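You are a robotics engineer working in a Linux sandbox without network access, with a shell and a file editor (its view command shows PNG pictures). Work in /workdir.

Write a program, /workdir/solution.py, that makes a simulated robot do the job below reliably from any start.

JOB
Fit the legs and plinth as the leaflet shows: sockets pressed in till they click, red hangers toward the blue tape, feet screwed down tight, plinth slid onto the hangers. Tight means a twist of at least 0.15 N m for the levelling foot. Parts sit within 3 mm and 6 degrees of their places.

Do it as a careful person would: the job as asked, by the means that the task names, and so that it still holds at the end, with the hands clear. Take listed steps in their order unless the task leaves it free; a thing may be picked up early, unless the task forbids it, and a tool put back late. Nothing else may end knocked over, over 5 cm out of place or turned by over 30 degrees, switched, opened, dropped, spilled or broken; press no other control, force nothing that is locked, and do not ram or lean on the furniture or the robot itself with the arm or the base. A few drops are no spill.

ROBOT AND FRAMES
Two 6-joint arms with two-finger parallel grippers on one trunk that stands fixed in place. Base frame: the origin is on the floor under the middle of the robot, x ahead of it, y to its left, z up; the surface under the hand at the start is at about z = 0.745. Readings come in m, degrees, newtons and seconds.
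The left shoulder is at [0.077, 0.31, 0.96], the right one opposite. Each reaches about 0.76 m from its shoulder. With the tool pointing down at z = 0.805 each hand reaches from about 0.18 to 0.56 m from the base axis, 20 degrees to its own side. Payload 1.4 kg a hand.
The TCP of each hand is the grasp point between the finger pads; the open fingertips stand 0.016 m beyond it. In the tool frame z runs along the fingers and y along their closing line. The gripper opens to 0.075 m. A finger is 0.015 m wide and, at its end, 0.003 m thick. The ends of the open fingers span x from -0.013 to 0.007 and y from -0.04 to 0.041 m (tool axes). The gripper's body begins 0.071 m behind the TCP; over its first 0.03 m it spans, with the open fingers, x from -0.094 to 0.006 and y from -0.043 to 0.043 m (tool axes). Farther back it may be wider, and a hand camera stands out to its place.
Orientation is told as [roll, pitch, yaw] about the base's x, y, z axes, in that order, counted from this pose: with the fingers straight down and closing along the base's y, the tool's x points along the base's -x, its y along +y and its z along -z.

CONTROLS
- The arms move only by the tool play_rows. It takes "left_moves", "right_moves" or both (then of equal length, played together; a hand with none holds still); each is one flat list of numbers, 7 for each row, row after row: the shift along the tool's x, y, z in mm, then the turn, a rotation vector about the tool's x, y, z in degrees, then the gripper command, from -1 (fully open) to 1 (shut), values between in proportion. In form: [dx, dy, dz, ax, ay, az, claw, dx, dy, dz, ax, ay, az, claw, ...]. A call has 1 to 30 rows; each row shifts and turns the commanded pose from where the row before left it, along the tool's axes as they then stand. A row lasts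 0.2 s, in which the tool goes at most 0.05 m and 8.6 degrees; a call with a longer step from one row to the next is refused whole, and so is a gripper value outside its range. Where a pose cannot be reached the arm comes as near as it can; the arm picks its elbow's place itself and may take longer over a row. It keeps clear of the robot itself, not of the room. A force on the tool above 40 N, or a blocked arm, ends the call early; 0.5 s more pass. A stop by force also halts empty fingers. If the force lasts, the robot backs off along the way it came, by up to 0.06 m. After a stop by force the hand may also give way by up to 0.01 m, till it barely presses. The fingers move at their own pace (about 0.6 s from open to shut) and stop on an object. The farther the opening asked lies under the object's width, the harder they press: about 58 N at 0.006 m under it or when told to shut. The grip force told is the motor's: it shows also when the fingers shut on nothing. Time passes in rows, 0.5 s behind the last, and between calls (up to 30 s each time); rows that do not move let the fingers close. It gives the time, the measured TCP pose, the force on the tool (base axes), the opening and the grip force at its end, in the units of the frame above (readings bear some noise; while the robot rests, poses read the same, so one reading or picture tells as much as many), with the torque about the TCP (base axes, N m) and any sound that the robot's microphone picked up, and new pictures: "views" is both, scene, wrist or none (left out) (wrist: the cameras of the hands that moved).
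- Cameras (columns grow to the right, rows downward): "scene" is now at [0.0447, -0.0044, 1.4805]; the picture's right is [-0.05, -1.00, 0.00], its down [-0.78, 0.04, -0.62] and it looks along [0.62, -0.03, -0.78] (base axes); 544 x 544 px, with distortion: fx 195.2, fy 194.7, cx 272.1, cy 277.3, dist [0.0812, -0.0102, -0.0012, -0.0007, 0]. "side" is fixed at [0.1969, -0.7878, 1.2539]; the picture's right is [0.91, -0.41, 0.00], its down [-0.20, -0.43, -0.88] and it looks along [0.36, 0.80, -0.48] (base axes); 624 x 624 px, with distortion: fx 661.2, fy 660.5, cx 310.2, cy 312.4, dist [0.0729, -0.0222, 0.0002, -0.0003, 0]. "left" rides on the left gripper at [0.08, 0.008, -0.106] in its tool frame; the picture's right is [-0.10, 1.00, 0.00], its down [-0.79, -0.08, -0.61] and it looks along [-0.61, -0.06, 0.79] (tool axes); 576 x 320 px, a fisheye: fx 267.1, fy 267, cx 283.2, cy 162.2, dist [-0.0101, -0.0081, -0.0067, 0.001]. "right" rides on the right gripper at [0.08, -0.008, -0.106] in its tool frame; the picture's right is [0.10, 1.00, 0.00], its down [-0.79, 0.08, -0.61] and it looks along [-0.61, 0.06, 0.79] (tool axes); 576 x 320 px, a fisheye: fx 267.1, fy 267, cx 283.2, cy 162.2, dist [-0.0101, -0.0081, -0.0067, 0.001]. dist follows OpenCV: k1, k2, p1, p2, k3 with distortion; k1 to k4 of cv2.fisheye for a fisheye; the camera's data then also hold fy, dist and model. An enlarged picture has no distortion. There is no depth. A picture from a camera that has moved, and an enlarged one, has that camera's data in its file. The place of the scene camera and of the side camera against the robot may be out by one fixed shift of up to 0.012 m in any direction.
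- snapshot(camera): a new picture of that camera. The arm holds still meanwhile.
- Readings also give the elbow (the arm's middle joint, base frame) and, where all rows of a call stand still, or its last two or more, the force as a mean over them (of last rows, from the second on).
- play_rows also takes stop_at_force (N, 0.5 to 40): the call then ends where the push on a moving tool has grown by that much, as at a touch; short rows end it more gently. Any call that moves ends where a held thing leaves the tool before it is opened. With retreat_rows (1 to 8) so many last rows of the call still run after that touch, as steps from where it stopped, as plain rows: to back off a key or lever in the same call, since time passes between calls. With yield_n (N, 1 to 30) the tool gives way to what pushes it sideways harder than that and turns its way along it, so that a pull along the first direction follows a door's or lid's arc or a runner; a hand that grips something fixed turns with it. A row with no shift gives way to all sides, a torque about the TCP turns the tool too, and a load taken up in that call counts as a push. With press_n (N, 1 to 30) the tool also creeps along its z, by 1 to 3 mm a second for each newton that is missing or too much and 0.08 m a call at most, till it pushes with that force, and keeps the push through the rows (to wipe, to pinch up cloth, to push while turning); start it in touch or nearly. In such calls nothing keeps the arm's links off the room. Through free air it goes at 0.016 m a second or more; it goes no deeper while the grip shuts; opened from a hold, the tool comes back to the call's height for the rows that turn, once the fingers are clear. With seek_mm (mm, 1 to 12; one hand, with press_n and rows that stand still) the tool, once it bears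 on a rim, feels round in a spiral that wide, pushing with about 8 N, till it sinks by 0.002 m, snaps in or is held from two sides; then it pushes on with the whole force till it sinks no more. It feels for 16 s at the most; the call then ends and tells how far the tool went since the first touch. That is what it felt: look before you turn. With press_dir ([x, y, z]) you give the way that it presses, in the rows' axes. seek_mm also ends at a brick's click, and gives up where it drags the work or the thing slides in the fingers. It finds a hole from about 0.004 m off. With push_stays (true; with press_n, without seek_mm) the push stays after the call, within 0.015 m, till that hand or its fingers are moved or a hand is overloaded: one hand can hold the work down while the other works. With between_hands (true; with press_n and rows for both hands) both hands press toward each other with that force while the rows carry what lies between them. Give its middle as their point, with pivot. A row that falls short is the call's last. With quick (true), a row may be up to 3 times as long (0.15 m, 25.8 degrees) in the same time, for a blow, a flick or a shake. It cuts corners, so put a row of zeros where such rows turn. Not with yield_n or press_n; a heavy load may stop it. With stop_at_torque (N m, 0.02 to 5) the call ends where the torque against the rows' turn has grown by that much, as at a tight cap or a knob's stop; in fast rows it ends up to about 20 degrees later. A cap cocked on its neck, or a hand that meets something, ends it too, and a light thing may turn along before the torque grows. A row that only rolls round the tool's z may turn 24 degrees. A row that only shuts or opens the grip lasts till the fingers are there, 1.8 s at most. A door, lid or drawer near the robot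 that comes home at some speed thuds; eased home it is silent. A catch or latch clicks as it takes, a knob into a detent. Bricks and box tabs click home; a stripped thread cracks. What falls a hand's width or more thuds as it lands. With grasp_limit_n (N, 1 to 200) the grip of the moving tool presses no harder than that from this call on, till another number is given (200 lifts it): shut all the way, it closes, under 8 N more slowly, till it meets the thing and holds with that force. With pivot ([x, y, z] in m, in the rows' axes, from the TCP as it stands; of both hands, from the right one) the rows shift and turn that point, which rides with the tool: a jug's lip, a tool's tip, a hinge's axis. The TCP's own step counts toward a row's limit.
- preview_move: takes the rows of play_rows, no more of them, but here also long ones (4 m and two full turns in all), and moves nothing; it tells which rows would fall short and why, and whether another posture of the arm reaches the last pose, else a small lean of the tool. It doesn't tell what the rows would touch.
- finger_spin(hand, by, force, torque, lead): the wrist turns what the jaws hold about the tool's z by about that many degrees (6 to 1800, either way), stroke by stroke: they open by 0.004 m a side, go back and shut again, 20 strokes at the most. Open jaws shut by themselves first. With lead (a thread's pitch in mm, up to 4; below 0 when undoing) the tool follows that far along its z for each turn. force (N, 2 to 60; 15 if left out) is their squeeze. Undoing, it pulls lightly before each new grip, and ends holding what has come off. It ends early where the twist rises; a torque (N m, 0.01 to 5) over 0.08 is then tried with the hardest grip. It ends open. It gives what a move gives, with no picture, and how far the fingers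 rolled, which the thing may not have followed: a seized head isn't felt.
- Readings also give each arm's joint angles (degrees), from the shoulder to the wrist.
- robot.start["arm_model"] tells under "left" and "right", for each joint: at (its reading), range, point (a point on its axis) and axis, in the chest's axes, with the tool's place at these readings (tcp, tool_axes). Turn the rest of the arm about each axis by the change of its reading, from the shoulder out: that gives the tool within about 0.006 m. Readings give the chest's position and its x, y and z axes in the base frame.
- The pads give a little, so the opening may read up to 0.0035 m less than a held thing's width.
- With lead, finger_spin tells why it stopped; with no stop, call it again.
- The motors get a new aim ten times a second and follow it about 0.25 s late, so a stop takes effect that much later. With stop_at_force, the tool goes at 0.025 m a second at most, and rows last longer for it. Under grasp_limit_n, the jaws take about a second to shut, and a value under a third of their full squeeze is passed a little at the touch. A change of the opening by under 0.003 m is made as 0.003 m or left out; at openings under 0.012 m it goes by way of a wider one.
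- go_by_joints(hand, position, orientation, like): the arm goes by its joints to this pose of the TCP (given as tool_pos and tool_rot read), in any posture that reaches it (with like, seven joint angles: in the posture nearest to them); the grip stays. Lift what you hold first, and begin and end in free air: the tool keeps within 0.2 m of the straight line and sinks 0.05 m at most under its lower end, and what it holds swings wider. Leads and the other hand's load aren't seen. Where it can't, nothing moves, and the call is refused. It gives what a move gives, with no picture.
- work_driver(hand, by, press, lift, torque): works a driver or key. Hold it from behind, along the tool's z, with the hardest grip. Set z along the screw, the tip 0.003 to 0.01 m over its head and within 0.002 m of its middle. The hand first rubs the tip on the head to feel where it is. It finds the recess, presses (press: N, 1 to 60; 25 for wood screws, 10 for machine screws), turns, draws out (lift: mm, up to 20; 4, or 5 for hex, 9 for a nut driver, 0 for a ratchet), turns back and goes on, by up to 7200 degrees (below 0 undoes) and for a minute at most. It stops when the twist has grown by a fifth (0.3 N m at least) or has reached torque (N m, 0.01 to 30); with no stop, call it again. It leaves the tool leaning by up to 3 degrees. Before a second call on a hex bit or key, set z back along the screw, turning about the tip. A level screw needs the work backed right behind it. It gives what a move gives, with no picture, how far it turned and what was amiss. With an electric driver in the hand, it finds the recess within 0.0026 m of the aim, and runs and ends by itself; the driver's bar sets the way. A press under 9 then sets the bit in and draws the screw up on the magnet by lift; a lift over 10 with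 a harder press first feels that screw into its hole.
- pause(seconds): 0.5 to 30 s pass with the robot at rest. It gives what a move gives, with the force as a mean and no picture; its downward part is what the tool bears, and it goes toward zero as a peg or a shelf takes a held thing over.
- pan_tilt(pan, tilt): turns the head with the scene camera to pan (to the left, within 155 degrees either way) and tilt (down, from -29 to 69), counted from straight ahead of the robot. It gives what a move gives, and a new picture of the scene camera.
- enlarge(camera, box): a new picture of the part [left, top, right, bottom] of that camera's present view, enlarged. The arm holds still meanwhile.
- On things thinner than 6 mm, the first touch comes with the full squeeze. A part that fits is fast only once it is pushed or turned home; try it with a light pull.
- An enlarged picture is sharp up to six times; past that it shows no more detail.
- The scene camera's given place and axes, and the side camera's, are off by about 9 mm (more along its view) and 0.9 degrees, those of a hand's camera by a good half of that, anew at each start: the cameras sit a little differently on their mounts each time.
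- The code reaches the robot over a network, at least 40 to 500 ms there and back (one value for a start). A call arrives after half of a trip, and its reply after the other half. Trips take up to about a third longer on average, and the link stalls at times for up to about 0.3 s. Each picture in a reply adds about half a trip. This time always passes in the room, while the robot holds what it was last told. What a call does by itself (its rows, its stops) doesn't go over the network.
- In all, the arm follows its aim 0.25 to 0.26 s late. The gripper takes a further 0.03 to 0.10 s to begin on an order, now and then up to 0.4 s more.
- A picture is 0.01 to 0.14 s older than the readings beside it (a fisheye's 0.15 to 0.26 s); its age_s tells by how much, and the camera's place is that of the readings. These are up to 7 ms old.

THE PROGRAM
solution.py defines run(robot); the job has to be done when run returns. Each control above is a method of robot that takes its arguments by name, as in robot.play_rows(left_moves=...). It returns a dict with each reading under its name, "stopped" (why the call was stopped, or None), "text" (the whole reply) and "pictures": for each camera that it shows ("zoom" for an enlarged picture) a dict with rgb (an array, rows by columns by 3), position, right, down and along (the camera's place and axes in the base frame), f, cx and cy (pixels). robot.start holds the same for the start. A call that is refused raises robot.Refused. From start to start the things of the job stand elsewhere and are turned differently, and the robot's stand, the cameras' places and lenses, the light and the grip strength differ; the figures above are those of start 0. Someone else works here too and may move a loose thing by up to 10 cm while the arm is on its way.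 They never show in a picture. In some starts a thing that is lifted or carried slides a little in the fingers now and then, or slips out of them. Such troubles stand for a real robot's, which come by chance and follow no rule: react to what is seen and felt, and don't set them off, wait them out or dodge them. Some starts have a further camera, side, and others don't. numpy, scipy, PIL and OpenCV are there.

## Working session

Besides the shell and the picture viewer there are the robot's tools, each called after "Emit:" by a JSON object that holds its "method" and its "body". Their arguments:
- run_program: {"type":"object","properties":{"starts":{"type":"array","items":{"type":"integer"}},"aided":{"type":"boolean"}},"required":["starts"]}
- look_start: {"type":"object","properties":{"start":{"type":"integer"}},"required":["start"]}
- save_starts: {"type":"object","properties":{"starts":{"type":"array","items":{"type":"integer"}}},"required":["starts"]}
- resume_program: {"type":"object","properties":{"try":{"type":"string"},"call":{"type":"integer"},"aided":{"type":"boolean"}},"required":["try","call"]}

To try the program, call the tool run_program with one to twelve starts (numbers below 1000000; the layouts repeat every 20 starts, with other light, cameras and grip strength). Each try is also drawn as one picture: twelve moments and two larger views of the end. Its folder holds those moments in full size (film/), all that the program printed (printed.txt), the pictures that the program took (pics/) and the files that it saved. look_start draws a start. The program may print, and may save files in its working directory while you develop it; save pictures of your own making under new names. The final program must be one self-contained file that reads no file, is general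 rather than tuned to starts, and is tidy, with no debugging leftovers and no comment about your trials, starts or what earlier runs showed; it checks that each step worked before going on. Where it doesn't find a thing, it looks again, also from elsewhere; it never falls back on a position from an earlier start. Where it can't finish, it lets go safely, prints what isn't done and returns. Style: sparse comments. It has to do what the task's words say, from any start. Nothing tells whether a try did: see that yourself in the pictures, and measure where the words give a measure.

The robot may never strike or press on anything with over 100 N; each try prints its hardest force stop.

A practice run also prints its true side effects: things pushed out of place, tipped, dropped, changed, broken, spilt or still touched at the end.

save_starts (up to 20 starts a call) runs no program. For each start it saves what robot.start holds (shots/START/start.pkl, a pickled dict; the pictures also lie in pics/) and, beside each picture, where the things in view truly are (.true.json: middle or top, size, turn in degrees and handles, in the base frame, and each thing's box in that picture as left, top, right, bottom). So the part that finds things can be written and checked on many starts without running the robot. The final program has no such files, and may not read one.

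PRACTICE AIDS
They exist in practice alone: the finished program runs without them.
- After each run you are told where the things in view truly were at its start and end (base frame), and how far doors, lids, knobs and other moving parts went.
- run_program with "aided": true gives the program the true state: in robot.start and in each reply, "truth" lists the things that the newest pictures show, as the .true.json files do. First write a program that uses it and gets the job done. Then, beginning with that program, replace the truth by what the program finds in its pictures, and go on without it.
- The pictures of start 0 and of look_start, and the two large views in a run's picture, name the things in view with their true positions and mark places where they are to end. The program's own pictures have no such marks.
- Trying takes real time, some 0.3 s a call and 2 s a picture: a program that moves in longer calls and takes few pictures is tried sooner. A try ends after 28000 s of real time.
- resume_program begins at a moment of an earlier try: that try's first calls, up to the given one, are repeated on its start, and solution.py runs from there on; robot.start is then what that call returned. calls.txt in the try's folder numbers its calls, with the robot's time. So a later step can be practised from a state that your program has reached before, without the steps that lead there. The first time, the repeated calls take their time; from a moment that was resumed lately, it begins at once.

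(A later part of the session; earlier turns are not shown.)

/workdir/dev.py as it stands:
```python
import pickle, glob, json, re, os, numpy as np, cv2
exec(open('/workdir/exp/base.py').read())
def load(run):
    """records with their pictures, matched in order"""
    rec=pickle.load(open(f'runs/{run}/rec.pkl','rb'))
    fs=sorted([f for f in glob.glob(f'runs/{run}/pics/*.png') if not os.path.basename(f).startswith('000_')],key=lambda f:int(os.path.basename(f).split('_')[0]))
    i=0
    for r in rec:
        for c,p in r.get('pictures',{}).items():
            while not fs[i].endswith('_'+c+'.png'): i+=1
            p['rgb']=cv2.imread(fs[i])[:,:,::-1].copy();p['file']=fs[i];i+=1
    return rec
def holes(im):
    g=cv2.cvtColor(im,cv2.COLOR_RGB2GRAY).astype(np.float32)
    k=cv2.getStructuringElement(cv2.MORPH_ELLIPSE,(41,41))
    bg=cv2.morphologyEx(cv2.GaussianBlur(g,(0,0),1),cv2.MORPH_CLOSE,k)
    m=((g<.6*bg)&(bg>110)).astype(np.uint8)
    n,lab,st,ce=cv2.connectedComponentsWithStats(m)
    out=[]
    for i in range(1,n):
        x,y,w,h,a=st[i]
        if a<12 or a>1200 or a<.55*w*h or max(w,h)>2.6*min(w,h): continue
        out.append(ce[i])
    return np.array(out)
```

```bash
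cd /workdir; cat src/d_arm.py src/e_kinds.py src/h_hands.py
```

```text
# ---------------------------------------------------------------- the arms

SIDE = {"left": 1, "right": -1}
DOWN = np.diag([-1.0, 1, -1, 1])
UPPER_ARM, FOREARM, WRIST_LINK, WRIST_TO_TCP = 0.264, (0.245, 0.06), 0.074, (0.044, 0, 0.1663)
JOINT_LOW, JOINT_HIGH = np.array([-140, -88, 24, -88, -88, -118]), np.array([140, 118, 170, 88, 88, 118])
STIFFNESS = np.array([80, 80, 80, 9.5, 9.5, 9.5])
# Joint offsets and sag (degrees), base shift (mm), tool shift (mm) and tool turn (degrees).
ERROR_SPREAD = np.array([2, 0.7, 0.7, 2.5, 2.5, 3] + [0.01, 0.2, 0.3, 0.7, 0.7, 0.7] + [12, 12, 3] + [1] * 3 + [0.4] * 3)


def pointing(p, yaw=0.0, lean=0.0, cant=0.0):
    """A tool pose that points down, leaning its tip forward by `lean` and leftward by `cant`."""
    return pose(rot("z", yaw) @ rot("y", -lean) @ rot("x", cant) @ DOWN, p)


def links(hand, q):
    """The frames of the six joints, and the tool's."""
    steps = (shift(0.06, 0.3 * SIDE[hand], 0.96) @ rot("z", q[0]), shift(0.02) @ rot("y", q[1]),
             shift(z=UPPER_ARM) @ rot("y", q[2] - 90), shift(FOREARM[0], 0, FOREARM[1]) @ rot("y", q[3] - 90),
             shift(z=-WRIST_LINK) @ rot("x", q[4]), DOWN @ rot("z", q[5]), shift(*WRIST_TO_TCP))
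    return list(itertools.accumulate(steps, np.matmul))


def joints(hand, T):
    """Joint angles for one tool pose or a stack of them; beyond reach the elbow is straight."""
    x, y, z, p = (T[..., :3, i] for i in range(4))
    w = p - T[..., :3, :3] @ WRIST_TO_TCP - [0.06, 0.3 * SIDE[hand], 0.96]
    azimuth = np.arctan2(w[..., 1], w[..., 0])
    c, s = np.cos(azimuth), np.sin(azimuth)
    across = [v[..., 1] * c - v[..., 0] * s for v in (x, y, z)]
    lean = np.arctan2(z[..., 0] * c + z[..., 1] * s, -z[..., 2])
    out = np.hypot(w[..., 0], w[..., 1]) - 0.02 - WRIST_LINK * np.sin(lean)
    up = w[..., 2] + WRIST_LINK * np.cos(lean)
    a, b, d = UPPER_ARM, math.hypot(*FOREARM), np.hypot(out, up)
    shoulder = np.arctan2(out, up) - np.arccos(np.clip((a * a + d * d - b * b) / (2 * a * d), -1, 1))
    elbow = math.atan2(FOREARM[1], FOREARM[0]) + np.arccos(np.clip((d * d - a * a - b * b) / (2 * a * b), -1, 1))
    return np.degrees(np.stack([azimuth, shoulder, elbow, math.pi - lean - shoulder - elbow,
                                np.arcsin(np.clip(across[2], -1, 1)), np.arctan2(across[0], across[1])], -1))


def joint_axes(frames):
    return np.array([F[:3, i] for F, i in zip(frames, (2, 1, 1, 1, 0, 2))]), np.array([F[:3, 3] for F in frames[:6]])


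def torques(frames, force, at, twist=(0, 0, 0)):
    """What each joint has to give for a force through a point of the tool, and a twist."""
    axes, points = joint_axes(frames)
    return (axes * (np.cross(apply(frames[6], at) - points, force) + twist)).sum(1)


def slack(q):
    """Degrees to the nearest joint limit."""
    return np.minimum(q - JOINT_LOW, JOINT_HIGH - q).min(-1)


def line(A, B, step=30 * MM, degrees=7):
    x = offset(A, B)
    n = max(1, math.ceil(max(size(x[:3]) / step, math.degrees(size(x[3:])) / degrees)))
    return [nudged(A, x * (i + 1) / n) for i in range(n)]


def opening(width):
    return float(np.clip(1 - width / 0.0375, -1, 1))


class Arm:
    """One arm. Poses are true ones in the room unless they are called read or ordered."""

    def __init__(self, robot, hand):
        self.robot, self.hand, self.claw = robot, hand, -1.0
        self.errors, self.sightings = np.zeros(len(ERROR_SPREAD)), []
        self.note(robot.start)
        self.ordered, self.lens = self.read, robot.start["pictures"][hand]
        self.mount = inv(self.read) @ camera_pose(self.lens)

    def note(self, reply):
        R = Rotation.from_euler("xyz", reply[self.hand + "_tool_rot"], degrees=True).as_matrix()
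        self.read = pose(R, reply[self.hand + "_tool_pos"]) @ DOWN
        self.width, self.reply = reply[self.hand + "_width"], reply
        self.force = np.array(reply.get(self.hand + "_mean force", reply[self.hand + "_ft_force"]))

    def true(self, read, errors=None):
        e = self.errors if errors is None else errors
        q = joints(self.hand, read)
        frames = links(self.hand, q)
        lever = torques(frames, UP, (-0.04, 0, -0.11))
        bent = links(self.hand, q + e[:6] + e[6:12] * lever * 10)[6]
        return moved(nudged(read, offset(frames[6], bent)), e[12:15] * MM) @ pose(turn(np.radians(e[18:])), e[15:18] * MM)

    def aim(self, T):
        """The reading at which the tool truly is at T."""
        read = T
        for _ in range(3):
            read = nudged(read, offset(self.true(read), T))
        return read

    @property
    def pose(self):
        return self.true(self.read)

    def learn(self, seen, known):
        """Refines the errors from a thing whose pose is known and has just been seen."""
        self.sightings.append((self.read, known @ inv(seen) @ self.pose))
        scatter = np.r_[[1.2 * MM] * 3, np.radians([0.3] * 3)]

        def misses(x):
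            return np.concatenate([x] + [offset(self.true(read, x * ERROR_SPREAD), T) / scatter
                                         for read, T in self.sightings])

        best = least_squares(misses, self.errors / ERROR_SPREAD, loss="soft_l1", f_scale=2, max_nfev=12)
        self.errors = best.x * ERROR_SPREAD

    def look(self, points):
        return enlarged(self.robot, self.hand, self.lens, self.pose @ self.mount, points, 190)

    def blocker(self):
        return hand_solids(self.width), self.pose, 1 * MM

    def play(self, orders, **options):
        """Runs through ordered poses, one a row. Returns why it stopped, if it did."""
        orders = [T for A, B in zip([self.ordered] + orders, orders) for T in line(A, B, 48 * MM, 8.4)]
        for i in range(0, len(orders), 30):
            rows = []
            for T in orders[i:i + 30]:
                step, self.ordered = inv(self.ordered) @ T, T
                rows += [*step[:3, 3] / MM, *np.degrees(turn_of(step)), self.claw]
            reply = self.robot.play_rows(**{self.hand + "_moves": [float(v) for v in rows]}, **options)
            self.note(reply)
            if reply["stopped"] or "out of reach" in reply["text"]:
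                self.ordered = self.read
                return reply["stopped"] or "out of reach"
        return None

    def swing(self, start, goal):
        """Ordered poses that lead from one to another by the joints, where the arm is never out of reach."""
        a, b = joints(self.hand, start), joints(self.hand, goal)
        stops = [links(self.hand, a + (b - a) * t)[6] for t in np.linspace(0, 1, 2 + int(np.abs(b - a).max() / 7.5))[1:-1]]
        return stops + [goal]

    def pushing(self, order, force, at=(0, 0, 0), twist=(0, 0, 0)):
        """The order under which the soft joints, held at `order`, give just this force and twist."""
        q = joints(self.hand, order)
        return links(self.hand, q + np.degrees(torques(links(self.hand, q), force, at, twist) / STIFFNESS))[6]

    def settle(self, T, tolerance=1.0 * MM, tries=3):
        """Works off what the soft joints leave between the reading and T."""
        goal = self.aim(T)
        for _ in range(tries):
            miss = offset(self.read, goal)
            if size(miss[:3]) < tolerance and size(miss[3:]) < 12 * tolerance:
                break
            self.play(line(self.ordered, nudged(self.ordered, miss)))

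    def grip(self, width, **options):
        self.claw = opening(width)
        self.play([self.ordered] * 3, **options)


# ---------------------------------------------------------------- the kinds of things

def about(T, point):
    """The turn T made about a point (mm) instead of the origin."""
    p = np.array(point) * MM
    return pose(None, p) @ T @ pose(None, -p)


class Kind:
    """bulk: boxes x0, x1, y0, y1, z0, z1, rounded upright edges (mm). rests: how it can lie, the usual way first.
    same: turns that leave it as it is."""

    def __init__(self, name, shape, bulk, number=1, colour=None, rests=(), same=(np.eye(4),)):
        self.name, self.shape, self.number, self.colour = name, shape, number, colour
        self.rests, self.same = list(rests), np.array(same)
        bulk = np.array(bulk, float) * MM
        self.boxes = [(np.mean(b[:6].reshape(3, 2), 1), np.diff(b[:6].reshape(3, 2))[:, 0] / 2 - [b[6], b[6], 0], b[6])
                      for b in bulk]

    def lying(self, rest, step):
        """All the different ways of lying as `rest` does, at yaw steps of about `step` degrees."""
        upright = abs(rest[2, 2]) > 0.99
        period = 360 / len(self.same) if upright and self.same[-1][2, 2] > 0 else 360
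        return [rot("z", yaw) @ rest for yaw in np.arange(0, period, step)]


def spun(n):
    return [rot("z", 360 * i / n) for i in range(n)]


SOCKET = Kind("socket", socket_shape(), [(-25, 25, -25, 25, -10, 3.9, 0), (-17.25, 17.25, -17.25, 17.25, 0, 25.8, 0)], 4, "grey",
              [np.eye(4), rot("y", 109.5), rot("y", 180)], spun(4))
POST = Kind("post", post_shape(), [(-13, 13, -13, 13, 0, 78, 0)], 4, "grey",
            [np.eye(4), rot("y", 90), rot("y", 180)], spun(4))
HANGER = Kind("hanger", hanger_shape(), [(-17.45, 17.45, -17.45, 17.45, 0, 16, 0), (-13.8, 13.8, 17, 32.8, 0, 16, 0)], 2, "red",
              [np.eye(4), rot("y", 90), rot("x", 90), rot("x", -90)], [np.eye(4), about(rot("y", 180), (0, 0, 8))])
FOOT = Kind("foot", foot_shape(), [(-21.2, 21.2, -21.2, 21.2, 14, 28.8, 21.2), (-7.5, 7.5, -7.5, 7.5, 0, 14, 7.5)], 4, "grey",
            [np.eye(4), rot("y", 45), rot("y", 90), rot("y", 180)], spun(24))
PLINTH = Kind("plinth", plinth_shape(), [(-134, 134, 0, 16, 0, 88, 0), (67, 103, -8.3, 0, 22, 50, 0), (-103, -67, -8.3, 0, 22, 50, 0)],
              1, "green", [np.eye(4), rot("x", 90), rot("x", -90)])
PARTS = (SOCKET, POST, HANGER, FOOT, PLINTH)
BOARD = Kind("floor", board_shape(), [(-134, 134, -120, 120, -20, 0, 0)])
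TRAY = tray_shape()
TRAY = Kind("tray", TRAY, [(*np.c_[c.min(0), c.max(0)].ravel() / MM, 0) for c in TRAY.boxes])
LEAFLET = Kind("leaflet", leaflet_shape(), [(0, 300, -210, 210, -5, 0, 0)])


def nearest_alike(kind, T, like):
    """Of the poses that are all one to the part at T, that nearest to `like`."""
    if kind is FOOT:
        axis = np.cross(like[:3, 2], T[:3, 2])
        return pose(turn(unit(axis) * math.radians(angle(like[:3, 2], T[:3, 2]))) @ like[:3, :3], T[:3, 3])
    return max(T @ kind.same, key=lambda F: np.trace(F[:3, :3] @ like[:3, :3].T))


class Thing:
    def __init__(self, kind, T):
        self.kind, self.T, self.place = kind, T, None

    @property
    def middle(self):
        return apply(self.T, self.kind.shape.middle)

    def blocker(self, grow=0.5 * MM):
        return self.kind.shape.solids, self.T, grow


class Place:
    """Where a part belongs (T) and where it has got to (at), in the floor's axes, and what it goes onto."""

    def __init__(self, kind, seat, z, base=None):
        self.kind, self.T, self.base = kind, shift(*np.r_[seat, z] * MM), base
        self.thing, self.at, self.done = None, self.T, False


def places():
    sockets = [Place(SOCKET, seat, 0) for seat in SEATS]
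    posts = [Place(POST, seat, 3.9, socket) for seat, socket in zip(SEATS, sockets)]
    hangers = [Place(HANGER, seat, 25.8, post) for seat, post in zip(SEATS[:2], posts)]
    feet = [Place(FOOT, seat, 67.9, post) for seat, post in zip(SEATS, posts)]
    return sockets + posts + hangers + feet + [Place(PLINTH, (0, 85.35), 0)]


# ---------------------------------------------------------------- looking, taking and putting down

def viewpoint(target, distance, yaw, lean, cant):
    """The tool pose at which the hand's camera has the target just beside the fingers."""
    T = pointing((0, 0, 0), yaw, lean, cant)
    return moved(T, target - apply(T, np.array([0.08, 0, -0.106]) + distance * np.array([-0.37, 0, 0.93])))


def ready(arm):
    return pointing((0.27, 0.33 * SIDE[arm.hand], 0.98), 10 * SIDE[arm.hand], 8)


def backed(tool, distance):
    """The tool drawn up from a part, with no shift along the fingers' closing line."""
    return moved(tool, unit(UP - tool[:3, 1] * tool[2, 1]) * distance)


def standoff(thing, tool):
    """How far the tool has to rise for its fingertips to be clear of the thing."""
    tips = apply(tool, [[7 * MM, 0, 16 * MM], [-4 * MM, 0, 16 * MM]])[:, 2].min()
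    return max(35 * MM, apply(thing.T, thing.kind.shape.corners)[:, 2].max() - tips + 14 * MM)


class Hands:
    """One arm works at a time, while the other waits beside the robot."""

    def __init__(self, robot):
        self.scene = Scene(robot)
        self.arms = [Arm(robot, hand) for hand in SIDE]
        self.plan = Planner(self.scene, self.arms)
        self.arm = self.held = self.H = self.held_width = None

    def go(self, orders, **options):
        stop = self.arm.play(orders, **options)
        if self.held and self.arm.width < self.held_width - 6 * MM:
            self.held = None
            raise Trouble("the part has slipped out")
        if stop and stop != "out of reach":
            raise Trouble(stop)

    def glide(self, T, step=15 * MM):
        self.go(line(self.arm.ordered, self.arm.aim(T), step, 6))

    def outline(self):
        """Balls round the hand and what it holds."""
        balls = hand_balls(self.arm.hand, self.arm.width, max(self.arm.width, 0.0375 * (1 - self.arm.claw)))
        if self.held:
            P = apply(self.H, self.held.kind.shape.points[::5])
            balls = np.r_[balls, np.c_[P, np.zeros(len(P))]]
        return balls

    def travel(self, goal):
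        arm = self.arm
        for _ in range(3):
            up, over = self.plan.way(arm, arm.pose, goal, self.outline(), self.plan.bulk(self.held))
            start = arm.aim(up)
            self.go(line(arm.ordered, start, 25 * MM) + arm.swing(start, arm.aim(over)) + line(arm.aim(over), arm.aim(goal), 20 * MM))
            miss = offset(arm.pose, goal)
            if size(miss[:3]) < 20 * MM and size(miss[3:]) < 0.15:
                return
        raise Trouble("the arm cannot get there")

    def park(self, arm):
        side = SIDE[arm.hand]
        if arm is self.arm:
            self.travel(ready(arm))
        arm.play(arm.swing(arm.ordered, pointing((0.1, 0.53 * side, 0.98), 80 * side)))
        self.arm = None

    def use(self, arm):
        if arm is not self.arm:
            if self.arm:
                self.park(self.arm)
            arm.play(arm.swing(arm.ordered, ready(arm)))
            self.arm = arm

    def survey(self):
        if self.arm:
            self.park(self.arm)
        self.scene.survey()
        dbg_scene(self.scene)  #DBG

    def calibrate(self, arm):
        """Finds how the hand's camera sits, from the fingers, and how the arm is bent, from views of the floor."""
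        self.use(arm)
        side, board, bulk = SIDE[arm.hand], self.scene.board.T, self.plan.bulk()
        arm.errors, arm.sightings = np.zeros(len(ERROR_SPREAD)), []
        for i, (yaw, lean, dx, dy) in enumerate(((35, 20, -0.05, 0.06), (-85, 15, -0.05, 0), (-25, 38, 0.03, -0.03), (-30, 5, -0.08, 0.05))):
            changes = np.array(list(itertools.product((0, 0.04, 0.08), (0, -15, 15, 30), (0, -10, 10, 20), (0, -15, 15, -30, 30))))
            tools = np.array([viewpoint(board[:3, 3] + [dx, dy * side, 0], 0.25 + d, (yaw + y) * side, lean + a, c)
                              for d, y, a, c in changes])
            cost = np.abs(changes) @ [30, 0.05, 0.1, 0.05] + np.maximum(0, 12 - freedom(arm, tools))
            cost[bulk.room(tools, self.outline(), 0.03) < 0.028] += 50
            self.travel(tools[cost.argmin()])
            if i == 0:
                view = arm.look(around(apply(arm.pose, list(itertools.product([0], (-0.042, 0.042), (0.016, -0.02)))), 0.012))
                view.T = arm.mount
                guesses = deeper([np.eye(4)], view, 3 * MM, range(-9, 10))
                found = search(finger_shape(arm.width), guesses, [view], spread(10, 0.3), (), 16 * MM, 5)
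                dbg("fingers", view, finger_shape(arm.width), np.eye(4), found)  #DBG
                arm.mount = inv(found.T) @ arm.mount
            view = arm.look(around(apply(board, BOARD.shape.corners), 0.03))
            guesses = deeper([board @ rot("z", yaw) for yaw in (0, -3, 3, -6, 6)], view, 8 * MM)
            found = search(BOARD.shape, guesses, [view], spread(20, 4), self.blockers(self.scene.loose), 0.03, 4)
            dbg("calibrate", view, BOARD.shape, board, found)  #DBG
            if found.good(0.7):
                arm.learn(found.T, board)
        log("errors", arm.errors)  #DBG
        self.park(arm)

    def blockers(self, things):
        near = [thing.blocker() for thing in things if thing is not self.held and size(thing.middle - self.arm.pose[:3, 3]) < 0.3]
        held = [(self.held.kind.shape.solids, self.arm.pose @ self.H, 1.5 * MM)] if self.held else []
        return [self.arm.blocker()] + held + near

    def locate(self, thing):
        """Finds a loose part from the hand, and its neighbours with it."""
        scene, kind, T = self.scene, thing.kind, thing.T
        view = self.arm.look(around(apply(T, kind.shape.corners), 0.045))
        blockers = self.blockers([other for other in scene.loose + scene.fitted if other is not thing]) + [scene.leaflet.blocker()]
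        prior = spread(6, 5)
        spins = (0, -2, 2) if kind is PLINTH else (0, -10, 10)
        guesses = [about(rot("z", spin), thing.middle / MM) @ T for spin in spins] + tilts(kind, T, 9)
        found = search(kind.shape, guesses, [view], prior, blockers, 14 * MM, 5)
        if not found.good(0.82):
            turns = [R for rest in kind.rests + LEANING for R in kind.lying(rest, 15)]
            guesses = [scene.grounded(kind.shape, moved(R, thing.middle - apply(R, kind.shape.middle))) for R in turns]
            found = max(found, search(kind.shape, guesses, [view], prior, blockers, 22 * MM, 12), key=lambda f: f.support * f.good())
        dbg("locate " + kind.name, view, kind.shape, T, found, blockers)  #DBG
        if not found.good(0.7, 40):
            raise Trouble(f"the {kind.name} is not where it was")
        thing.T = nearest_alike(kind, right_way_round(kind, found.T, view, blockers), T)
        for other in scene.loose:
            if other is not thing and view.inside(view.project(other.middle)):
                blockers = self.blockers([t for t in scene.loose + scene.fitted if t is not other])
                seen = search(other.kind.shape, [other.T] + tilts(other.kind, other.T, 9), [view], prior, blockers, 8 * MM)
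                if seen.good(0.85, 60):
                    other.T = seen.T

    def take(self, move, force=200):
        """Lowers the open hand round a part that it has just seen, and grips."""
        arm, thing = self.arm, move.thing
        tool = thing.T @ move.G
        self.glide(backed(tool, standoff(thing, tool) - 10 * MM))
        arm.settle(backed(tool, standoff(thing, tool) - 10 * MM), 2 * MM, 1)
        self.go(line(arm.ordered, nudged(arm.ordered, offset(arm.pose, tool)), 10 * MM))
        arm.settle(tool, 1.2 * MM, 2)
        miss = inv(arm.pose) @ tool
        arm.grip(0, grasp_limit_n=force)
        log("  take", mmdeg(offset(np.eye(4), miss)), "width", arm.width / MM, move.width / MM)  #DBG
        if not -5 * MM < arm.width - move.width < 3 * MM or size(miss[:3, 3]) > 8 * MM:
            self.open(thing, move.width)
            raise Trouble(f"the {thing.kind.name} is not in the fingers")
        self.held, self.held_width = thing, arm.width
        self.H = moved(inv(move.G), miss[:3, 3] * [1, 0, 1])

    def hover(self, move):
        self.use(move.arm)
        self.arm.claw = opening(move.width + PLAY)
        tool = move.thing.T @ move.G
        hover = backed(tool, standoff(move.thing, tool))
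        self.travel(lifted(self.arm, hover))

    def fetch(self, move):
        """Picks up the part. Returns False if it lies so differently that the move has to be planned anew."""
        thing = move.thing
        thing.T = move.start
        self.hover(move)
        self.locate(thing)
        change = offset(move.start @ move.G, thing.T @ move.G)
        balls, bulk = hand_balls(move.arm.hand, move.width, move.width + PLAY), self.plan.bulk(thing)
        if size(change[:3]) > 12 * MM or size(change[3:]) > 0.2 or freedom(self.arm, thing.T @ move.G) < 2:
            return False
        if bulk.room(thing.T @ move.G, balls) < -2 * MM:
            return False
        self.take(move)
        tool = self.arm.pose
        self.glide(lifted(self.arm, backed(tool, 0.03)), 10 * MM)
        return True

    def in_hand(self, view):
        """Measures how the held part lies between the pads."""
        arm, shape = self.arm, self.held.kind.shape
        T, blockers = arm.pose @ self.H, [arm.blocker()]
        prior = spread([3, 0.7, 3], [0.7, 4, 0.7], arm.pose, T)
        found = search(shape, [T], [view], prior, blockers, 4 * MM)
        if not found.good(0.78):
            guesses = [arm.pose @ shift(z=dz * MM) @ about(rot("y", tilt), PAD[:3, 3] / MM) @ self.H
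                       for tilt in range(-30, 31, 6) for dz in (-6, 0, 6)]
            found = max(found, search(shape, guesses, [view], prior, blockers, 12 * MM, 8), key=lambda f: f.merit)
        dbg("in hand", view, shape, T, found, blockers)  #DBG
        if found.good(0.6):
            self.H = inv(arm.pose) @ found.T

    def held_corners(self):
        return around(apply(self.arm.pose @ self.H, self.held.kind.shape.corners), 0.012)

    def open(self, thing, width):
        """Lets go where the arm stands, with no push left in it, and draws back."""
        arm = self.arm
        arm.play(line(arm.ordered, arm.read, 10 * MM))
        self.held = None
        arm.grip(width + PLAY)
        tool = arm.pose
        clear = backed(tool, standoff(thing, tool))
        self.go(line(arm.ordered, arm.aim(backed(tool, 0.02)), 8 * MM) + line(arm.aim(backed(tool, 0.02)), arm.aim(lifted(arm, clear))))

    def put_down(self, T):
        arm, thing = self.arm, self.held
        above = raised(T, 0.03) @ inv(self.H)
        self.travel(lifted(arm, above))
        self.in_hand(arm.look(self.held_corners()))
        tool = T @ inv(self.H)
        if freedom(arm, tool) < 0 or self.plan.bulk(thing).room(tool, hand_balls(arm.hand, arm.width, arm.width)) < -4 * MM:
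            tool = arm.pose
            T = self.scene.grounded(thing.kind.shape, tool @ self.H)
            tool = T @ inv(self.H)
        self.glide(raised(tool, 7 * MM), 10 * MM)
        arm.settle(raised(tool, 7 * MM), 1.5 * MM, 2)
        down = raised(arm.ordered, -10 * MM)
        self.go(line(arm.ordered, down, 2.5 * MM) + [arm.pushing(down, -UP * 2, self.H[:3, 3])] * 2)
        log("  put down", mmdeg(offset(T, arm.pose @ self.H)))  #DBG
        thing.T = raised(arm.pose @ self.H, T[2, 3] - (arm.pose @ self.H)[2, 3])
        self.open(thing, self.held_width + 1 * MM)

    def set_aside(self):
        """Puts the held part down on a free spot, the right way up if that can be done."""
        thing, arm, bulk = self.held, self.arm, self.plan.bulk(self.held)
        kind, best = thing.kind, (np.inf, None)
        grips = Grips(kind, [arm], [(inv(self.H), arm.width, 0)])
        for rests in (kind.rests[:1], kind.rests):
            for T, cost in self.plan.spots(kind, [R for rest in rests for R in kind.lying(rest, 30)], bulk):
                rate = grips.rate(T, bulk).ravel()
                best = min(best, (rate.min() + cost, T @ kind.same[rate.argmin()]), key=lambda b: b[0])
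            if best[0] < np.inf:
                return self.put_down(best[1])
        self.put_down(self.scene.grounded(kind.shape, arm.pose @ self.H))
```

```bash
cd /workdir; cat src/i_job.py exp/dev.py
```

```text
# ---------------------------------------------------------------- the job

# To start a part by one corner: that corner's distance from the axis and height (mm), the tilt, and how far it is set in (mm).
CORNERS = {SOCKET: (24, -10, 7, 2.2), POST: (18.4, 0, 10, 6), HANGER: (18.8, 0, 10, -5), FOOT: (7.5, 0, 10, 3)}


class Job(Hands):
    def see_board(self, view, B, wide):
        scene = self.scene
        shape, blockers = scene.assembly(), self.blockers(scene.loose)
        found = Fit(B) if wide else search(shape, [B], [view], spread(2, 0.4), blockers, 4 * MM)
        if not found.good(0.8):
            guesses = deeper([B @ rot("z", yaw) for yaw in (0, -2, 2, -5, 5)], view, 6 * MM)
            found = max(found, search(shape, guesses, [view], spread(6, [1, 1, 3]), blockers, 16 * MM, 5), key=lambda f: f.merit)
        dbg("floor", view, shape, B, found, blockers)  #DBG
        if not found.good(0.65):
            raise Trouble("the floor is not where it was")
        scene.move_board(found.T)
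        return found.T

    def see_fitted(self, view, B, place, lifts=(0,)):
        """Fits the part at a place; it may stand higher by one of the lifts (mm), and lean a little."""
        others = [(p.kind.shape.solids, B @ p.at, 0.3 * MM) for p in self.scene.places if p.thing and p is not place]
        blockers = self.blockers(self.scene.loose) + others + [(BOARD.shape.solids, B, -1 * MM)]
        guesses = [raised(B @ place.at, lift * MM) for lift in lifts]
        loose = 2.5 if place.kind is POST else 1.5
        found = search(place.kind.shape, guesses, [view], spread([1, 1, 1 + (len(lifts) > 1)], loose), blockers, 2.5 * MM, 4)
        dbg("fitted " + place.kind.name, view, place.kind.shape, B @ place.T, found, blockers)  #DBG
        return found

    def look_at(self, place, B, wide):
        seat = B @ place.T
        points = [around(seat[:3, 3] + UP * np.array([[-seat[2, 3] + BOARD_Z], [TOUCH[place.kind]]]), 0.13 if wide else 0.055),
                  around(apply(seat, place.kind.shape.corners), 0.015)]
        return self.arm.look(np.concatenate(points + ([self.held_corners()] if self.held else [])))

    def line_up(self, place, first):
        """Brings the held part just over its place by sight, and returns the pose in which it will be seated."""
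        arm, B = self.arm, self.scene.board.T
        seat = B @ place.T
        for gap in (0.028, 0.012) if first else (0.012,):
            tool = raised(seat, TOUCH[place.kind] + gap) @ inv(self.H)
            if gap > 0.02:
                self.travel(lifted(arm, tool))
            else:
                if freedom(arm, tool) < 0 or angle(tool[:3, 2], -UP) > 70:
                    raise Trouble("the part has turned in the fingers")
                self.glide(tool, 6 * MM)
                arm.settle(tool, 1 * MM, 2)
            view = self.look_at(place, B, gap > 0.02)
            self.in_hand(view)
            B = self.see_board(view, B, gap > 0.02)
            seat = B @ place.T
            if place.base:
                found = self.see_fitted(view, B, place.base)
                if not found.good(0.6, 20):
                    raise Trouble(f"the {place.base.kind.name} is not in its place")
                seat = found.T @ inv(place.base.T) @ place.T
        return seat

    def height(self, seat):
        return (inv(seat) @ self.arm.pose @ self.H)[2, 3]

    def bearing(self, start):
        """Settles at the start of a fit. Returns what makes an order from a part's pose and a force on a point of it."""
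        arm, G = self.arm, inv(self.H)
        self.glide(raised(start, 6 * MM) @ G, 8 * MM)
        self.glide(start @ G, 4 * MM)
        arm.settle(start @ G, 0.8 * MM)
        bias = offset(arm.aim(start @ G), arm.ordered) / 2
        return lambda T, force, at=(0, 0, 0): arm.pushing(nudged(arm.aim(T @ G), bias), force, apply(self.H, at))

    def start_by_corner(self, kind, seat, attempt):
        """Dips one corner in with the part tilted, draws it against the sides, and sets the part upright."""
        radius, low, tilt, inset = CORNERS[kind]

        def at(d, degrees, share, depth):
            corner = (d * radius + UP * low) * MM
            return (seat @ pose(turn(np.cross(UP, d) * math.radians(degrees)), corner - d * inset * share * MM + UP * (TOUCH[kind] - depth * MM))
                    @ pose(None, -corner))

        ways = [unit([x, y, 0]) for x, y in square(2)]
        tools = np.array([at(d, tilt, 1, -4) @ inv(self.H) for d in ways])
        cost = strain(self.arm, tools) + crowding(self.plan.bulk(self.held).room(tools, hand_balls(self.arm.hand, *[self.arm.width] * 2)) + 2 * MM)
        order = np.argsort(cost)
        d = ways[order[attempt % max(1, np.sum(cost < cost.min() + 8))]]
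        corner, side = (d * radius + UP * low) * MM, seat[:3, :3] @ d * np.sign(inset) * 2.5
        bear = self.bearing(at(d, tilt, 1, -4))
        rows = [bear(at(d, tilt, 1, depth), -UP * force, corner) for depth, force in ((-2, 0), (0, 0.5), (1.5, 1.5), (2, 2.5), (2, 2.5))]
        rows += [bear(at(d, tilt, 1 - t, 2), -UP * 2.5 + side * t, corner) for t in (0.25, 0.5, 0.75, 1, 1, 1)]
        rows += [bear(at(d, degrees, 0, 2), -UP * 4 + side, corner) for degrees in np.linspace(tilt, -1, 10)]
        rows += [bear(at(d, 0, 0, 2 + i * 0.4) @ rot("z", 1.2 * math.sin(i * 1.3)), -UP * 4 + side * (1 - i / 14), corner * (1 - i / 14))
                 for i in range(15)]
        self.go(rows)
        log("  corner", seat[:3, :3] @ d, cost, "depth", (TOUCH[kind] - self.height(seat)) / MM, mmdeg(offset(seat, self.arm.pose @ self.H)))  #DBG
        return bear

    def start_plinth(self, seat, attempt):
        """Lays the plinth against the hangers, and slides it to and fro on them till the clips drop on."""
        def at(x, y, depth):
            return seat @ shift(x * MM, y * MM, TOUCH[PLINTH] - depth * MM)

        bear, against, middle = self.bearing(at(0, 2, -5)), -seat[:3, 1] * 1.5, (0, 0, 30 * MM)
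        rows = [bear(at(0, 2 - 3.5 * t, -5 + 2 * t), against * t, middle) for t in (0.25, 0.5, 0.75, 1, 1)]
        rows += [bear(at(0, -1.5, depth), against - UP * force, middle) for depth, force in ((-1, 0.5), (1, 1.5), (3, 2.5), (4, 3), (5, 3))]
        self.go(rows)
        for span in (3, 5, 8):
            log("  plinth", (TOUCH[PLINTH] - self.height(seat)) / MM, mmdeg(offset(seat, self.arm.pose @ self.H)))  #DBG
            if self.height(seat) < TOUCH[PLINTH] - 4 * MM:
                break
            self.go([bear(at(span * math.sin(a) * (-1)**attempt, -1, 5) @ rot("y", 0.7 * math.sin(3 * a)), against * math.cos(a / 2)**2 - UP * 3, middle)
                     for a in np.linspace(0, 2 * math.pi, 25)])
        return bear

    def slide_home(self, seat, bear, force):
        """Works the part down to its seat with small wriggles."""
        spin = 0.3 if self.held.kind is PLINTH else 1.0
        heights = np.r_[np.arange(self.height(seat), -2 * MM, -2.5 * MM), [-2 * MM] * 6]
        self.go([bear(raised(seat, z) @ rot("z", spin * math.sin(i * 1.3)) @ rot("xy"[i // 4 % 2], 0.6 * math.sin(i * 1.57)), -UP * force)
                 for i, z in enumerate(heights)] + [bear(seat, -UP * force)])
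        log("  slid", mmdeg(offset(seat, self.arm.pose @ self.H)))  #DBG

    def press_home(self, seat, bear):
        """Presses harder and harder till the socket clicks. Returns whether it did."""
        arm, last, clicked = self.arm, 4, False
        for force in (14, 22, 30, 38):
            stop = arm.play([bear(seat, -UP * f) for f in np.linspace(last, force, 4)] + [bear(seat, -UP * force)] * 2)
            last, clicked = force, bool(arm.reply.get("heard"))
            log("  press", force, mmdeg(offset(seat, arm.pose @ self.H)), arm.force, stop, arm.reply.get("heard"))  #DBG
            if clicked or stop:
                break
        arm.play(line(arm.ordered, bear(seat, -UP * 2), 10 * MM, 3))
        return clicked

    def fit_held(self, place):
        arm, kind, thing = self.arm, place.kind, self.held
        for attempt in range(5):
            seat = self.line_up(place, attempt == 0)
            bear = self.start_plinth(seat, attempt) if kind is PLINTH else self.start_by_corner(kind, seat, attempt)
            if self.started(place, seat):
                break
            self.go(line(arm.ordered, arm.read) + line(arm.read, arm.aim(raised(arm.pose, 0.014)), 4 * MM))
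        else:
            raise Trouble(f"the {kind.name} does not go in")
        self.scene.loose.remove(thing)
        place.thing, thing.place, place.at = thing, place, raised(place.T, self.height(seat))
        self.push_home(place, seat, bear)

    def started(self, place, seat):
        """Whether the held part has got in, by the depth that it has reached or else by sight."""
        depth = TOUCH[place.kind] - self.height(seat)
        if depth > 6 * MM:
            return True
        B = self.scene.board.T
        view = self.look_at(place, B, False)
        self.in_hand(view)
        B = self.see_board(view, B, False)
        seen = self.see_fitted(view, B, place.base).T @ inv(place.base.T) @ place.T if place.base else B @ place.T
        x, y, z = (inv(seen) @ self.arm.pose @ self.H)[:3, 3]
        log("  started?", x / MM, y / MM, (TOUCH[place.kind] - z) / MM)  #DBG
        return z < TOUCH[place.kind] - 2 * MM and math.hypot(x, y) < 2.5 * MM

    def push_home(self, place, seat, bear):
        clicked = False
        if place.kind is SOCKET:
            clicked = self.press_home(seat, bear)
        elif place.kind is FOOT:
            spins = [s for s in range(0, 120, 6) if freedom(self.arm, raised(seat, 0.01) @ rot("z", -s) @ inv(self.H)) > 3]
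            tools = [raised(seat, 0.01) @ rot("z", -s) @ inv(self.H) for s in spins]
            room = self.plan.bulk(self.held).room(tools, hand_balls(self.arm.hand, self.arm.width, self.arm.width + PLAY))
            good = np.cumprod((room > 3 * MM) & (np.array(spins) == 6 * np.arange(len(spins))))
            self.go([bear(raised(seat, 0.008) @ rot("z", -s), -UP * 3) for s in spins[:max(1, good.sum())]])
            log("  first turn", good.sum() * 6, mmdeg(offset(seat, self.arm.pose @ self.H)), self.arm.reply.get("heard"))  #DBG
        else:
            self.slide_home(seat, bear, 4)
        place.at = raised(place.T, max(0, self.height(seat)))
        place.thing.T = self.scene.board.T @ place.at
        self.open(place.thing, self.held_width + 1 * MM)
        self.inspect(place, clicked)

    def inspect(self, place, clicked=False):
        """Looks at a part that has been let go at its place, and notes where it is and whether it is home."""
        B = self.scene.board.T
        view = self.look_at(place, B, False)
        thing, place.thing = place.thing, None
        try:
            B = self.see_board(view, B, False)
        finally:
            place.thing = thing
        high = (place.at[2, 3] - place.T[2, 3]) / MM
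        found = self.see_fitted(view, B, place, [z - high for z in {0, high, *range(2, int(high) + 8, 3)}])
        miss = offset(B @ place.T, found.T)
        lean = angle(found.T[:3, 2], B[:3, 2])
        log("  inspect", place.kind.name, mmdeg(miss), clicked)  #DBG
        if not found.good(0.6, 20) or size(miss[:2]) > 6 * MM:
            place.thing, place.at, thing.place = None, place.T, None
            raise Trouble(f"the {place.kind.name} has not stayed in its place")
        place.at = raised(place.T, miss[2])
        self.scene.move_board(B)
        if place.kind is not FOOT:
            place.done = miss[2] < (2.5 if clicked else 0.8 if place.kind is SOCKET else 1.5) * MM and lean < 4
            place.at = place.T if place.done else place.at
        return found.T

    def regrip(self, move):
        """Takes hold of a part that is at its place."""
        place = move.thing.place
        self.hover(move)
        B = self.scene.board.T
        view = self.look_at(place, B, True)
        move.thing.T = self.see_fitted(view, self.see_board(view, B, True), place).T
        self.take(move)
        return move.thing.T

    def finish(self, place):
        """Pushes again on a part that is in but not home."""
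        move = self.plan.hold_for(place.thing, fitting=True)
        if move.cost == np.inf:
            raise Trouble(f"the {place.kind.name} cannot be gripped where it is")
        seat = self.regrip(move) @ inv(place.at) @ place.T
        arm, G = self.arm, inv(self.H)
        self.push_home(place, seat, lambda T, force: arm.pushing(arm.aim(T @ G), force, self.H[:3, 3]))

    def screw(self, place):
        """Turns a foot down stroke by stroke, with a grip so light that it slips before the thread can strip."""
        foot, tight = place.thing, 0
        arm, G, span = self.plan.stroke(foot)
        if not span:
            raise Trouble("the foot cannot be turned where it is")
        foot.T = pose(None, foot.T[:3, 3])
        self.hover(Move(0, arm, foot, G=G, width=CONTACTS[FOOT][0][2] * MM))
        for stroke in range(30):
            B = self.scene.board.T
            view = self.look_at(place, B, stroke == 0)
            B = self.see_board(view, B, stroke == 0)
            found = self.see_fitted(view, B, place, (0, -1.5, -3, 2))
            if not found.good(0.5, 20):
                raise Trouble("the foot is not on its post")
            place.at = raised(place.T, (inv(B @ place.T) @ found.T)[2, 3])
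            T = pose(rot("z", 0), found.T[:3, 3])
            self.glide(T @ G, 10 * MM)
            arm.settle(T @ G, 1.5 * MM, 2)
            arm.grip(0, grasp_limit_n=10)
            before = np.array(arm.reply[arm.hand + "_ft_torque"])
            rows = [arm.pushing(arm.aim(T @ rot("z", -s) @ G), -UP * 2, inv(G)[:3, 3]) for s in np.linspace(0, span, 1 + span // 7)]
            start = arm.read
            stop = arm.play(rows, stop_at_torque=0.2)
            turned = -math.degrees(offset(start, arm.read)[5])
            log("  stroke", stroke, "gap", (place.at[2, 3] - place.T[2, 3]) / MM, "turned", turned, stop, arm.reply.get("heard"), "w", arm.width / MM, arm.reply[arm.hand + "_grip_force"], "torque", np.array(arm.reply[arm.hand + "_ft_torque"]) - before, "yaw", yaw_of(B))  #DBG
            tight = tight + 1 if stop and turned < 40 and place.at[2, 3] - place.T[2, 3] < 4 * MM else 0
            arm.play(line(arm.ordered, arm.read, 10 * MM))
            arm.grip(CONTACTS[FOOT][0][2] * MM + PLAY, grasp_limit_n=200)
            if tight >= 2:
                place.done = True
                break
            self.go([arm.aim(T @ rot("z", -s) @ G) for s in np.linspace(turned, 0, 2 + int(abs(turned) / 8))])
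        self.scene.move_board(self.scene.board.T)
        self.open(foot, CONTACTS[FOOT][0][2] * MM)

    def carry_out(self, move, place=None):
        log("MOVE", move.arm.hand, move.thing.kind.name, move.cost, move.last, move.start[:3, 3], move.goal[:3, 3], angle((move.start @ move.G)[:3, 2], -UP), angle((move.goal @ move.G)[:3, 2], -UP))  #DBG
        if self.fetch(move):
            if move.last:
                self.fit_held(place)
            else:
                self.put_down(move.goal)

    def shift_board(self):
        """Draws the floor by a fitted part to where the rest of the work is within easy reach, if it is not now."""
        scene, plan = self.scene, self.plan
        for B in plan.better_board():
            move = cheapest(plan.hold_for(thing, B) for thing in scene.fitted if thing.place.done and thing.kind in (SOCKET, POST))
            way = line(scene.board.T, B, 20 * MM)
            blocking = {thing for T in [scene.board.T] + way for thing in plan.intruders(BOARD, T, 12 * MM)}
            clearing = [plan.out_of_the_way(thing, *way) for thing in blocking]
            if move.cost == np.inf or any(m.cost == np.inf for m in clearing):
                continue
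            if clearing:
                self.carry_out(cheapest(clearing))
                return True
            log("DRAG", move.arm.hand, mmdeg(offset(scene.board.T, B)))  #DBG
            arm, start = move.arm, scene.board.T
            self.regrip(move)
            grasped = inv(scene.board.T) @ arm.pose
            self.go([arm.aim(T @ grasped) for T in line(scene.board.T, B, 5 * MM, 1.5)])
            arm.settle(B @ grasped, 4 * MM, 2)
            scene.move_board(arm.pose @ inv(grasped))
            log("  dragged", mmdeg(offset(B, scene.board.T)), arm.force)  #DBG
            self.open(move.thing, move.width)
            self.survey()
            return True
        return False

    def next_place(self):
        """Near sockets go in first, so that the floor can be drawn by them; of the other parts the far ones."""
        for kind in PARTS:
            todo = [place for place in self.scene.places if place.kind is kind and not place.done]
            if todo:
                return min(todo, key=lambda p: (self.scene.board.T @ p.T)[0, 3] * (1 if kind is SOCKET else -1) - bool(p.thing))
        return None

    def step(self, place, begun):
        if place.thing:
            return self.screw(place) if place.kind is FOOT else self.finish(place)
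        if len(self.scene.fitted) >= 2 and self.shift_board():
            return None
        move = self.plan.towards(place, begun)
        if move.cost == np.inf:
            raise Trouble(f"no {place.kind.name} can be brought to its place")
        self.carry_out(move, place)
        return move.thing

    def let_go(self):
        """After trouble: leaves the held part where it is safe, and takes the hand away."""
        if self.held and not self.held.place:
            arm = self.arm
            self.go(line(arm.ordered, arm.read) + line(arm.read, arm.aim(lifted(arm, arm.pose, arm.pose[2, 3] + 0.03)), 8 * MM))
            self.set_aside()
        elif self.held:
            self.open(self.held, self.held_width + 1 * MM)
        elif self.arm:
            self.arm.grip(self.arm.width + PLAY, grasp_limit_n=200)
            self.arm.play(line(self.arm.ordered, self.arm.aim(lifted(self.arm, self.arm.pose, self.arm.pose[2, 3] + 0.05))))

    def prepare(self):
        for arm in self.arms:
            self.park(arm)
        self.survey()
        for _ in range(3):
            before = self.scene.board.T
            for arm in self.arms:
                self.calibrate(arm)
            self.survey()
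            if size(offset(before, self.scene.board.T) * [1, 1, 1, 0.1, 0.1, 0.1]) < 3 * MM:
                return

    def work(self):
        self.prepare()
        begun, troubles, steps = None, 0, 0
        while troubles < 14 and steps < 120:
            place = self.next_place()
            if place is None:
                break
            steps += 1
            try:
                begun = self.step(place, begun)
            except Trouble as trouble:
                log("TROUBLE", trouble)  #DBG
                troubles += 1
                self.let_go()
                self.survey()
        self.survey()


def run(robot):
    job = Job(robot)
    job.work()


import pickle, traceback, time
np.set_printoptions(precision=2, suppress=True, linewidth=250)
LOG=open('log.txt','w');DBG=[0];CUR={}
def log(*a):
    r=CUR.get('r');print(f"[{len(r.rec)-1} {r.clock:.0f}]" if r else '',*[np.round(x,3 if np.abs(x).max()<1.001 and np.ndim(x) else 2) if isinstance(x,(np.ndarray,float)) else x for x in a],file=LOG,flush=True)
def mmdeg(x): return x*np.r_[[1000]*3,[57.3]*3]
def _draw(name,view,items,blockers=()):
    im=(255*(view.rgb/255.)**.6).astype(np.uint8)[:,:,::-1].copy()
    for sh,T in items:
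        P,u,n=seen_edges(sh,T,view,blockers)
        for q in u: cv2.circle(im,(int(round(q[0]*8)),int(round(q[1]*8))),8,(0,255,0),-1,cv2.LINE_AA,3)
    DBG[0]+=1;cv2.putText(im,f'{DBG[0]} {name}',(4,22),0,.7,(255,255,0),2)
    cv2.imwrite(f'dbg_{DBG[0]:03d}_{name.replace(" ","_")}.jpg',im,[1,85]);return DBG[0]
def dbg(name,view,shape,T,found,blockers=()):
    log(f'    #{_draw(name,view,[(shape,found.T)],blockers)}',name,f'{found.support:.2f}/{found.count}',np.round(mmdeg(offset(T,found.T)),1))
def dbg_scene(s):
    log(f'    #{_draw("scene",s.view,[(t.kind.shape,t.T) for t in s.things])} SURVEY board',s.board.T[:2,3],yaw_of(s.board.T),s.board_fit.support,'missing',[s.missing(k) for k in PARTS],[(t.kind.name,t.info[0],round(float(t.info[2]),2)) for t in s.loose if t.info[2]<.76])
class Recorder:
    def __init__(s, robot):
        s._r, s.start, s.Refused, s.rec, s.clock = robot, robot.start, robot.Refused, [], 0
        s._keep('start', {}, robot.start)
    def _keep(s, name, k, r):
        s.clock=r.get('clock',s.clock)
        s.rec.append(dict(call=name, args=k, **{a: (v if a != 'pictures' else {c: {x: y for x, y in p.items() if x != 'rgb'} for c, p in v.items()}) for a, v in r.items()}))
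        if r.get('heard') or r.get('stopped'): log('      !',name,r.get('heard'),r.get('stopped'))
        if 'out of reach' in r.get('text',''): log('      !',[l[:170] for l in r['text'].split('\n') if 'out of reach' in l])
        if s.clock>LIMIT: raise SystemError('time')
    def __getattr__(s, name):
        def f(**k):
            r = getattr(s._r, name)(**k); s._keep(name, k, r)
            return r
        return f
    def save(s): pickle.dump(s.rec, open('rec.pkl', 'wb'))
LIMIT=1700
_run=run
def run(robot):
    r=CUR['r']=Recorder(robot);t0=time.time()
    try: _run(r)
    except Exception: log(traceback.format_exc())
    finally: log('END real',time.time()-t0,'cpu',time.process_time());r.save()
STATES={}
def state_of(job):
    s=job.scene
    return dict(arms=[(a.errors,a.mount,a.ordered,a.claw,{k:(v if k!='rgb' else np.zeros(v.shape,np.uint8)[:,:,:0]) for k,v in a.lens.items()}) for a in job.arms],arm=job.arms.index(job.arm) if job.arm else None,
      fix=s.fix,board=s.board.T,tray=s.tray.T,leaflet=s.leaflet.T,loose=[(t.kind.name,t.T) for t in s.loose],places=[(bool(p.thing),p.at,p.done) for p in s.places])
_step=Job.step
def _logged_step(job,place,begun):
    n=len(CUR['r'].rec)-1;STATES[n]=state_of(job);pickle.dump(STATES,open('states.pkl','wb'))
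    log('STEP',place.kind.name,job.scene.places.index(place))
    return _step(job,place,begun)
Job.step=_logged_step
```

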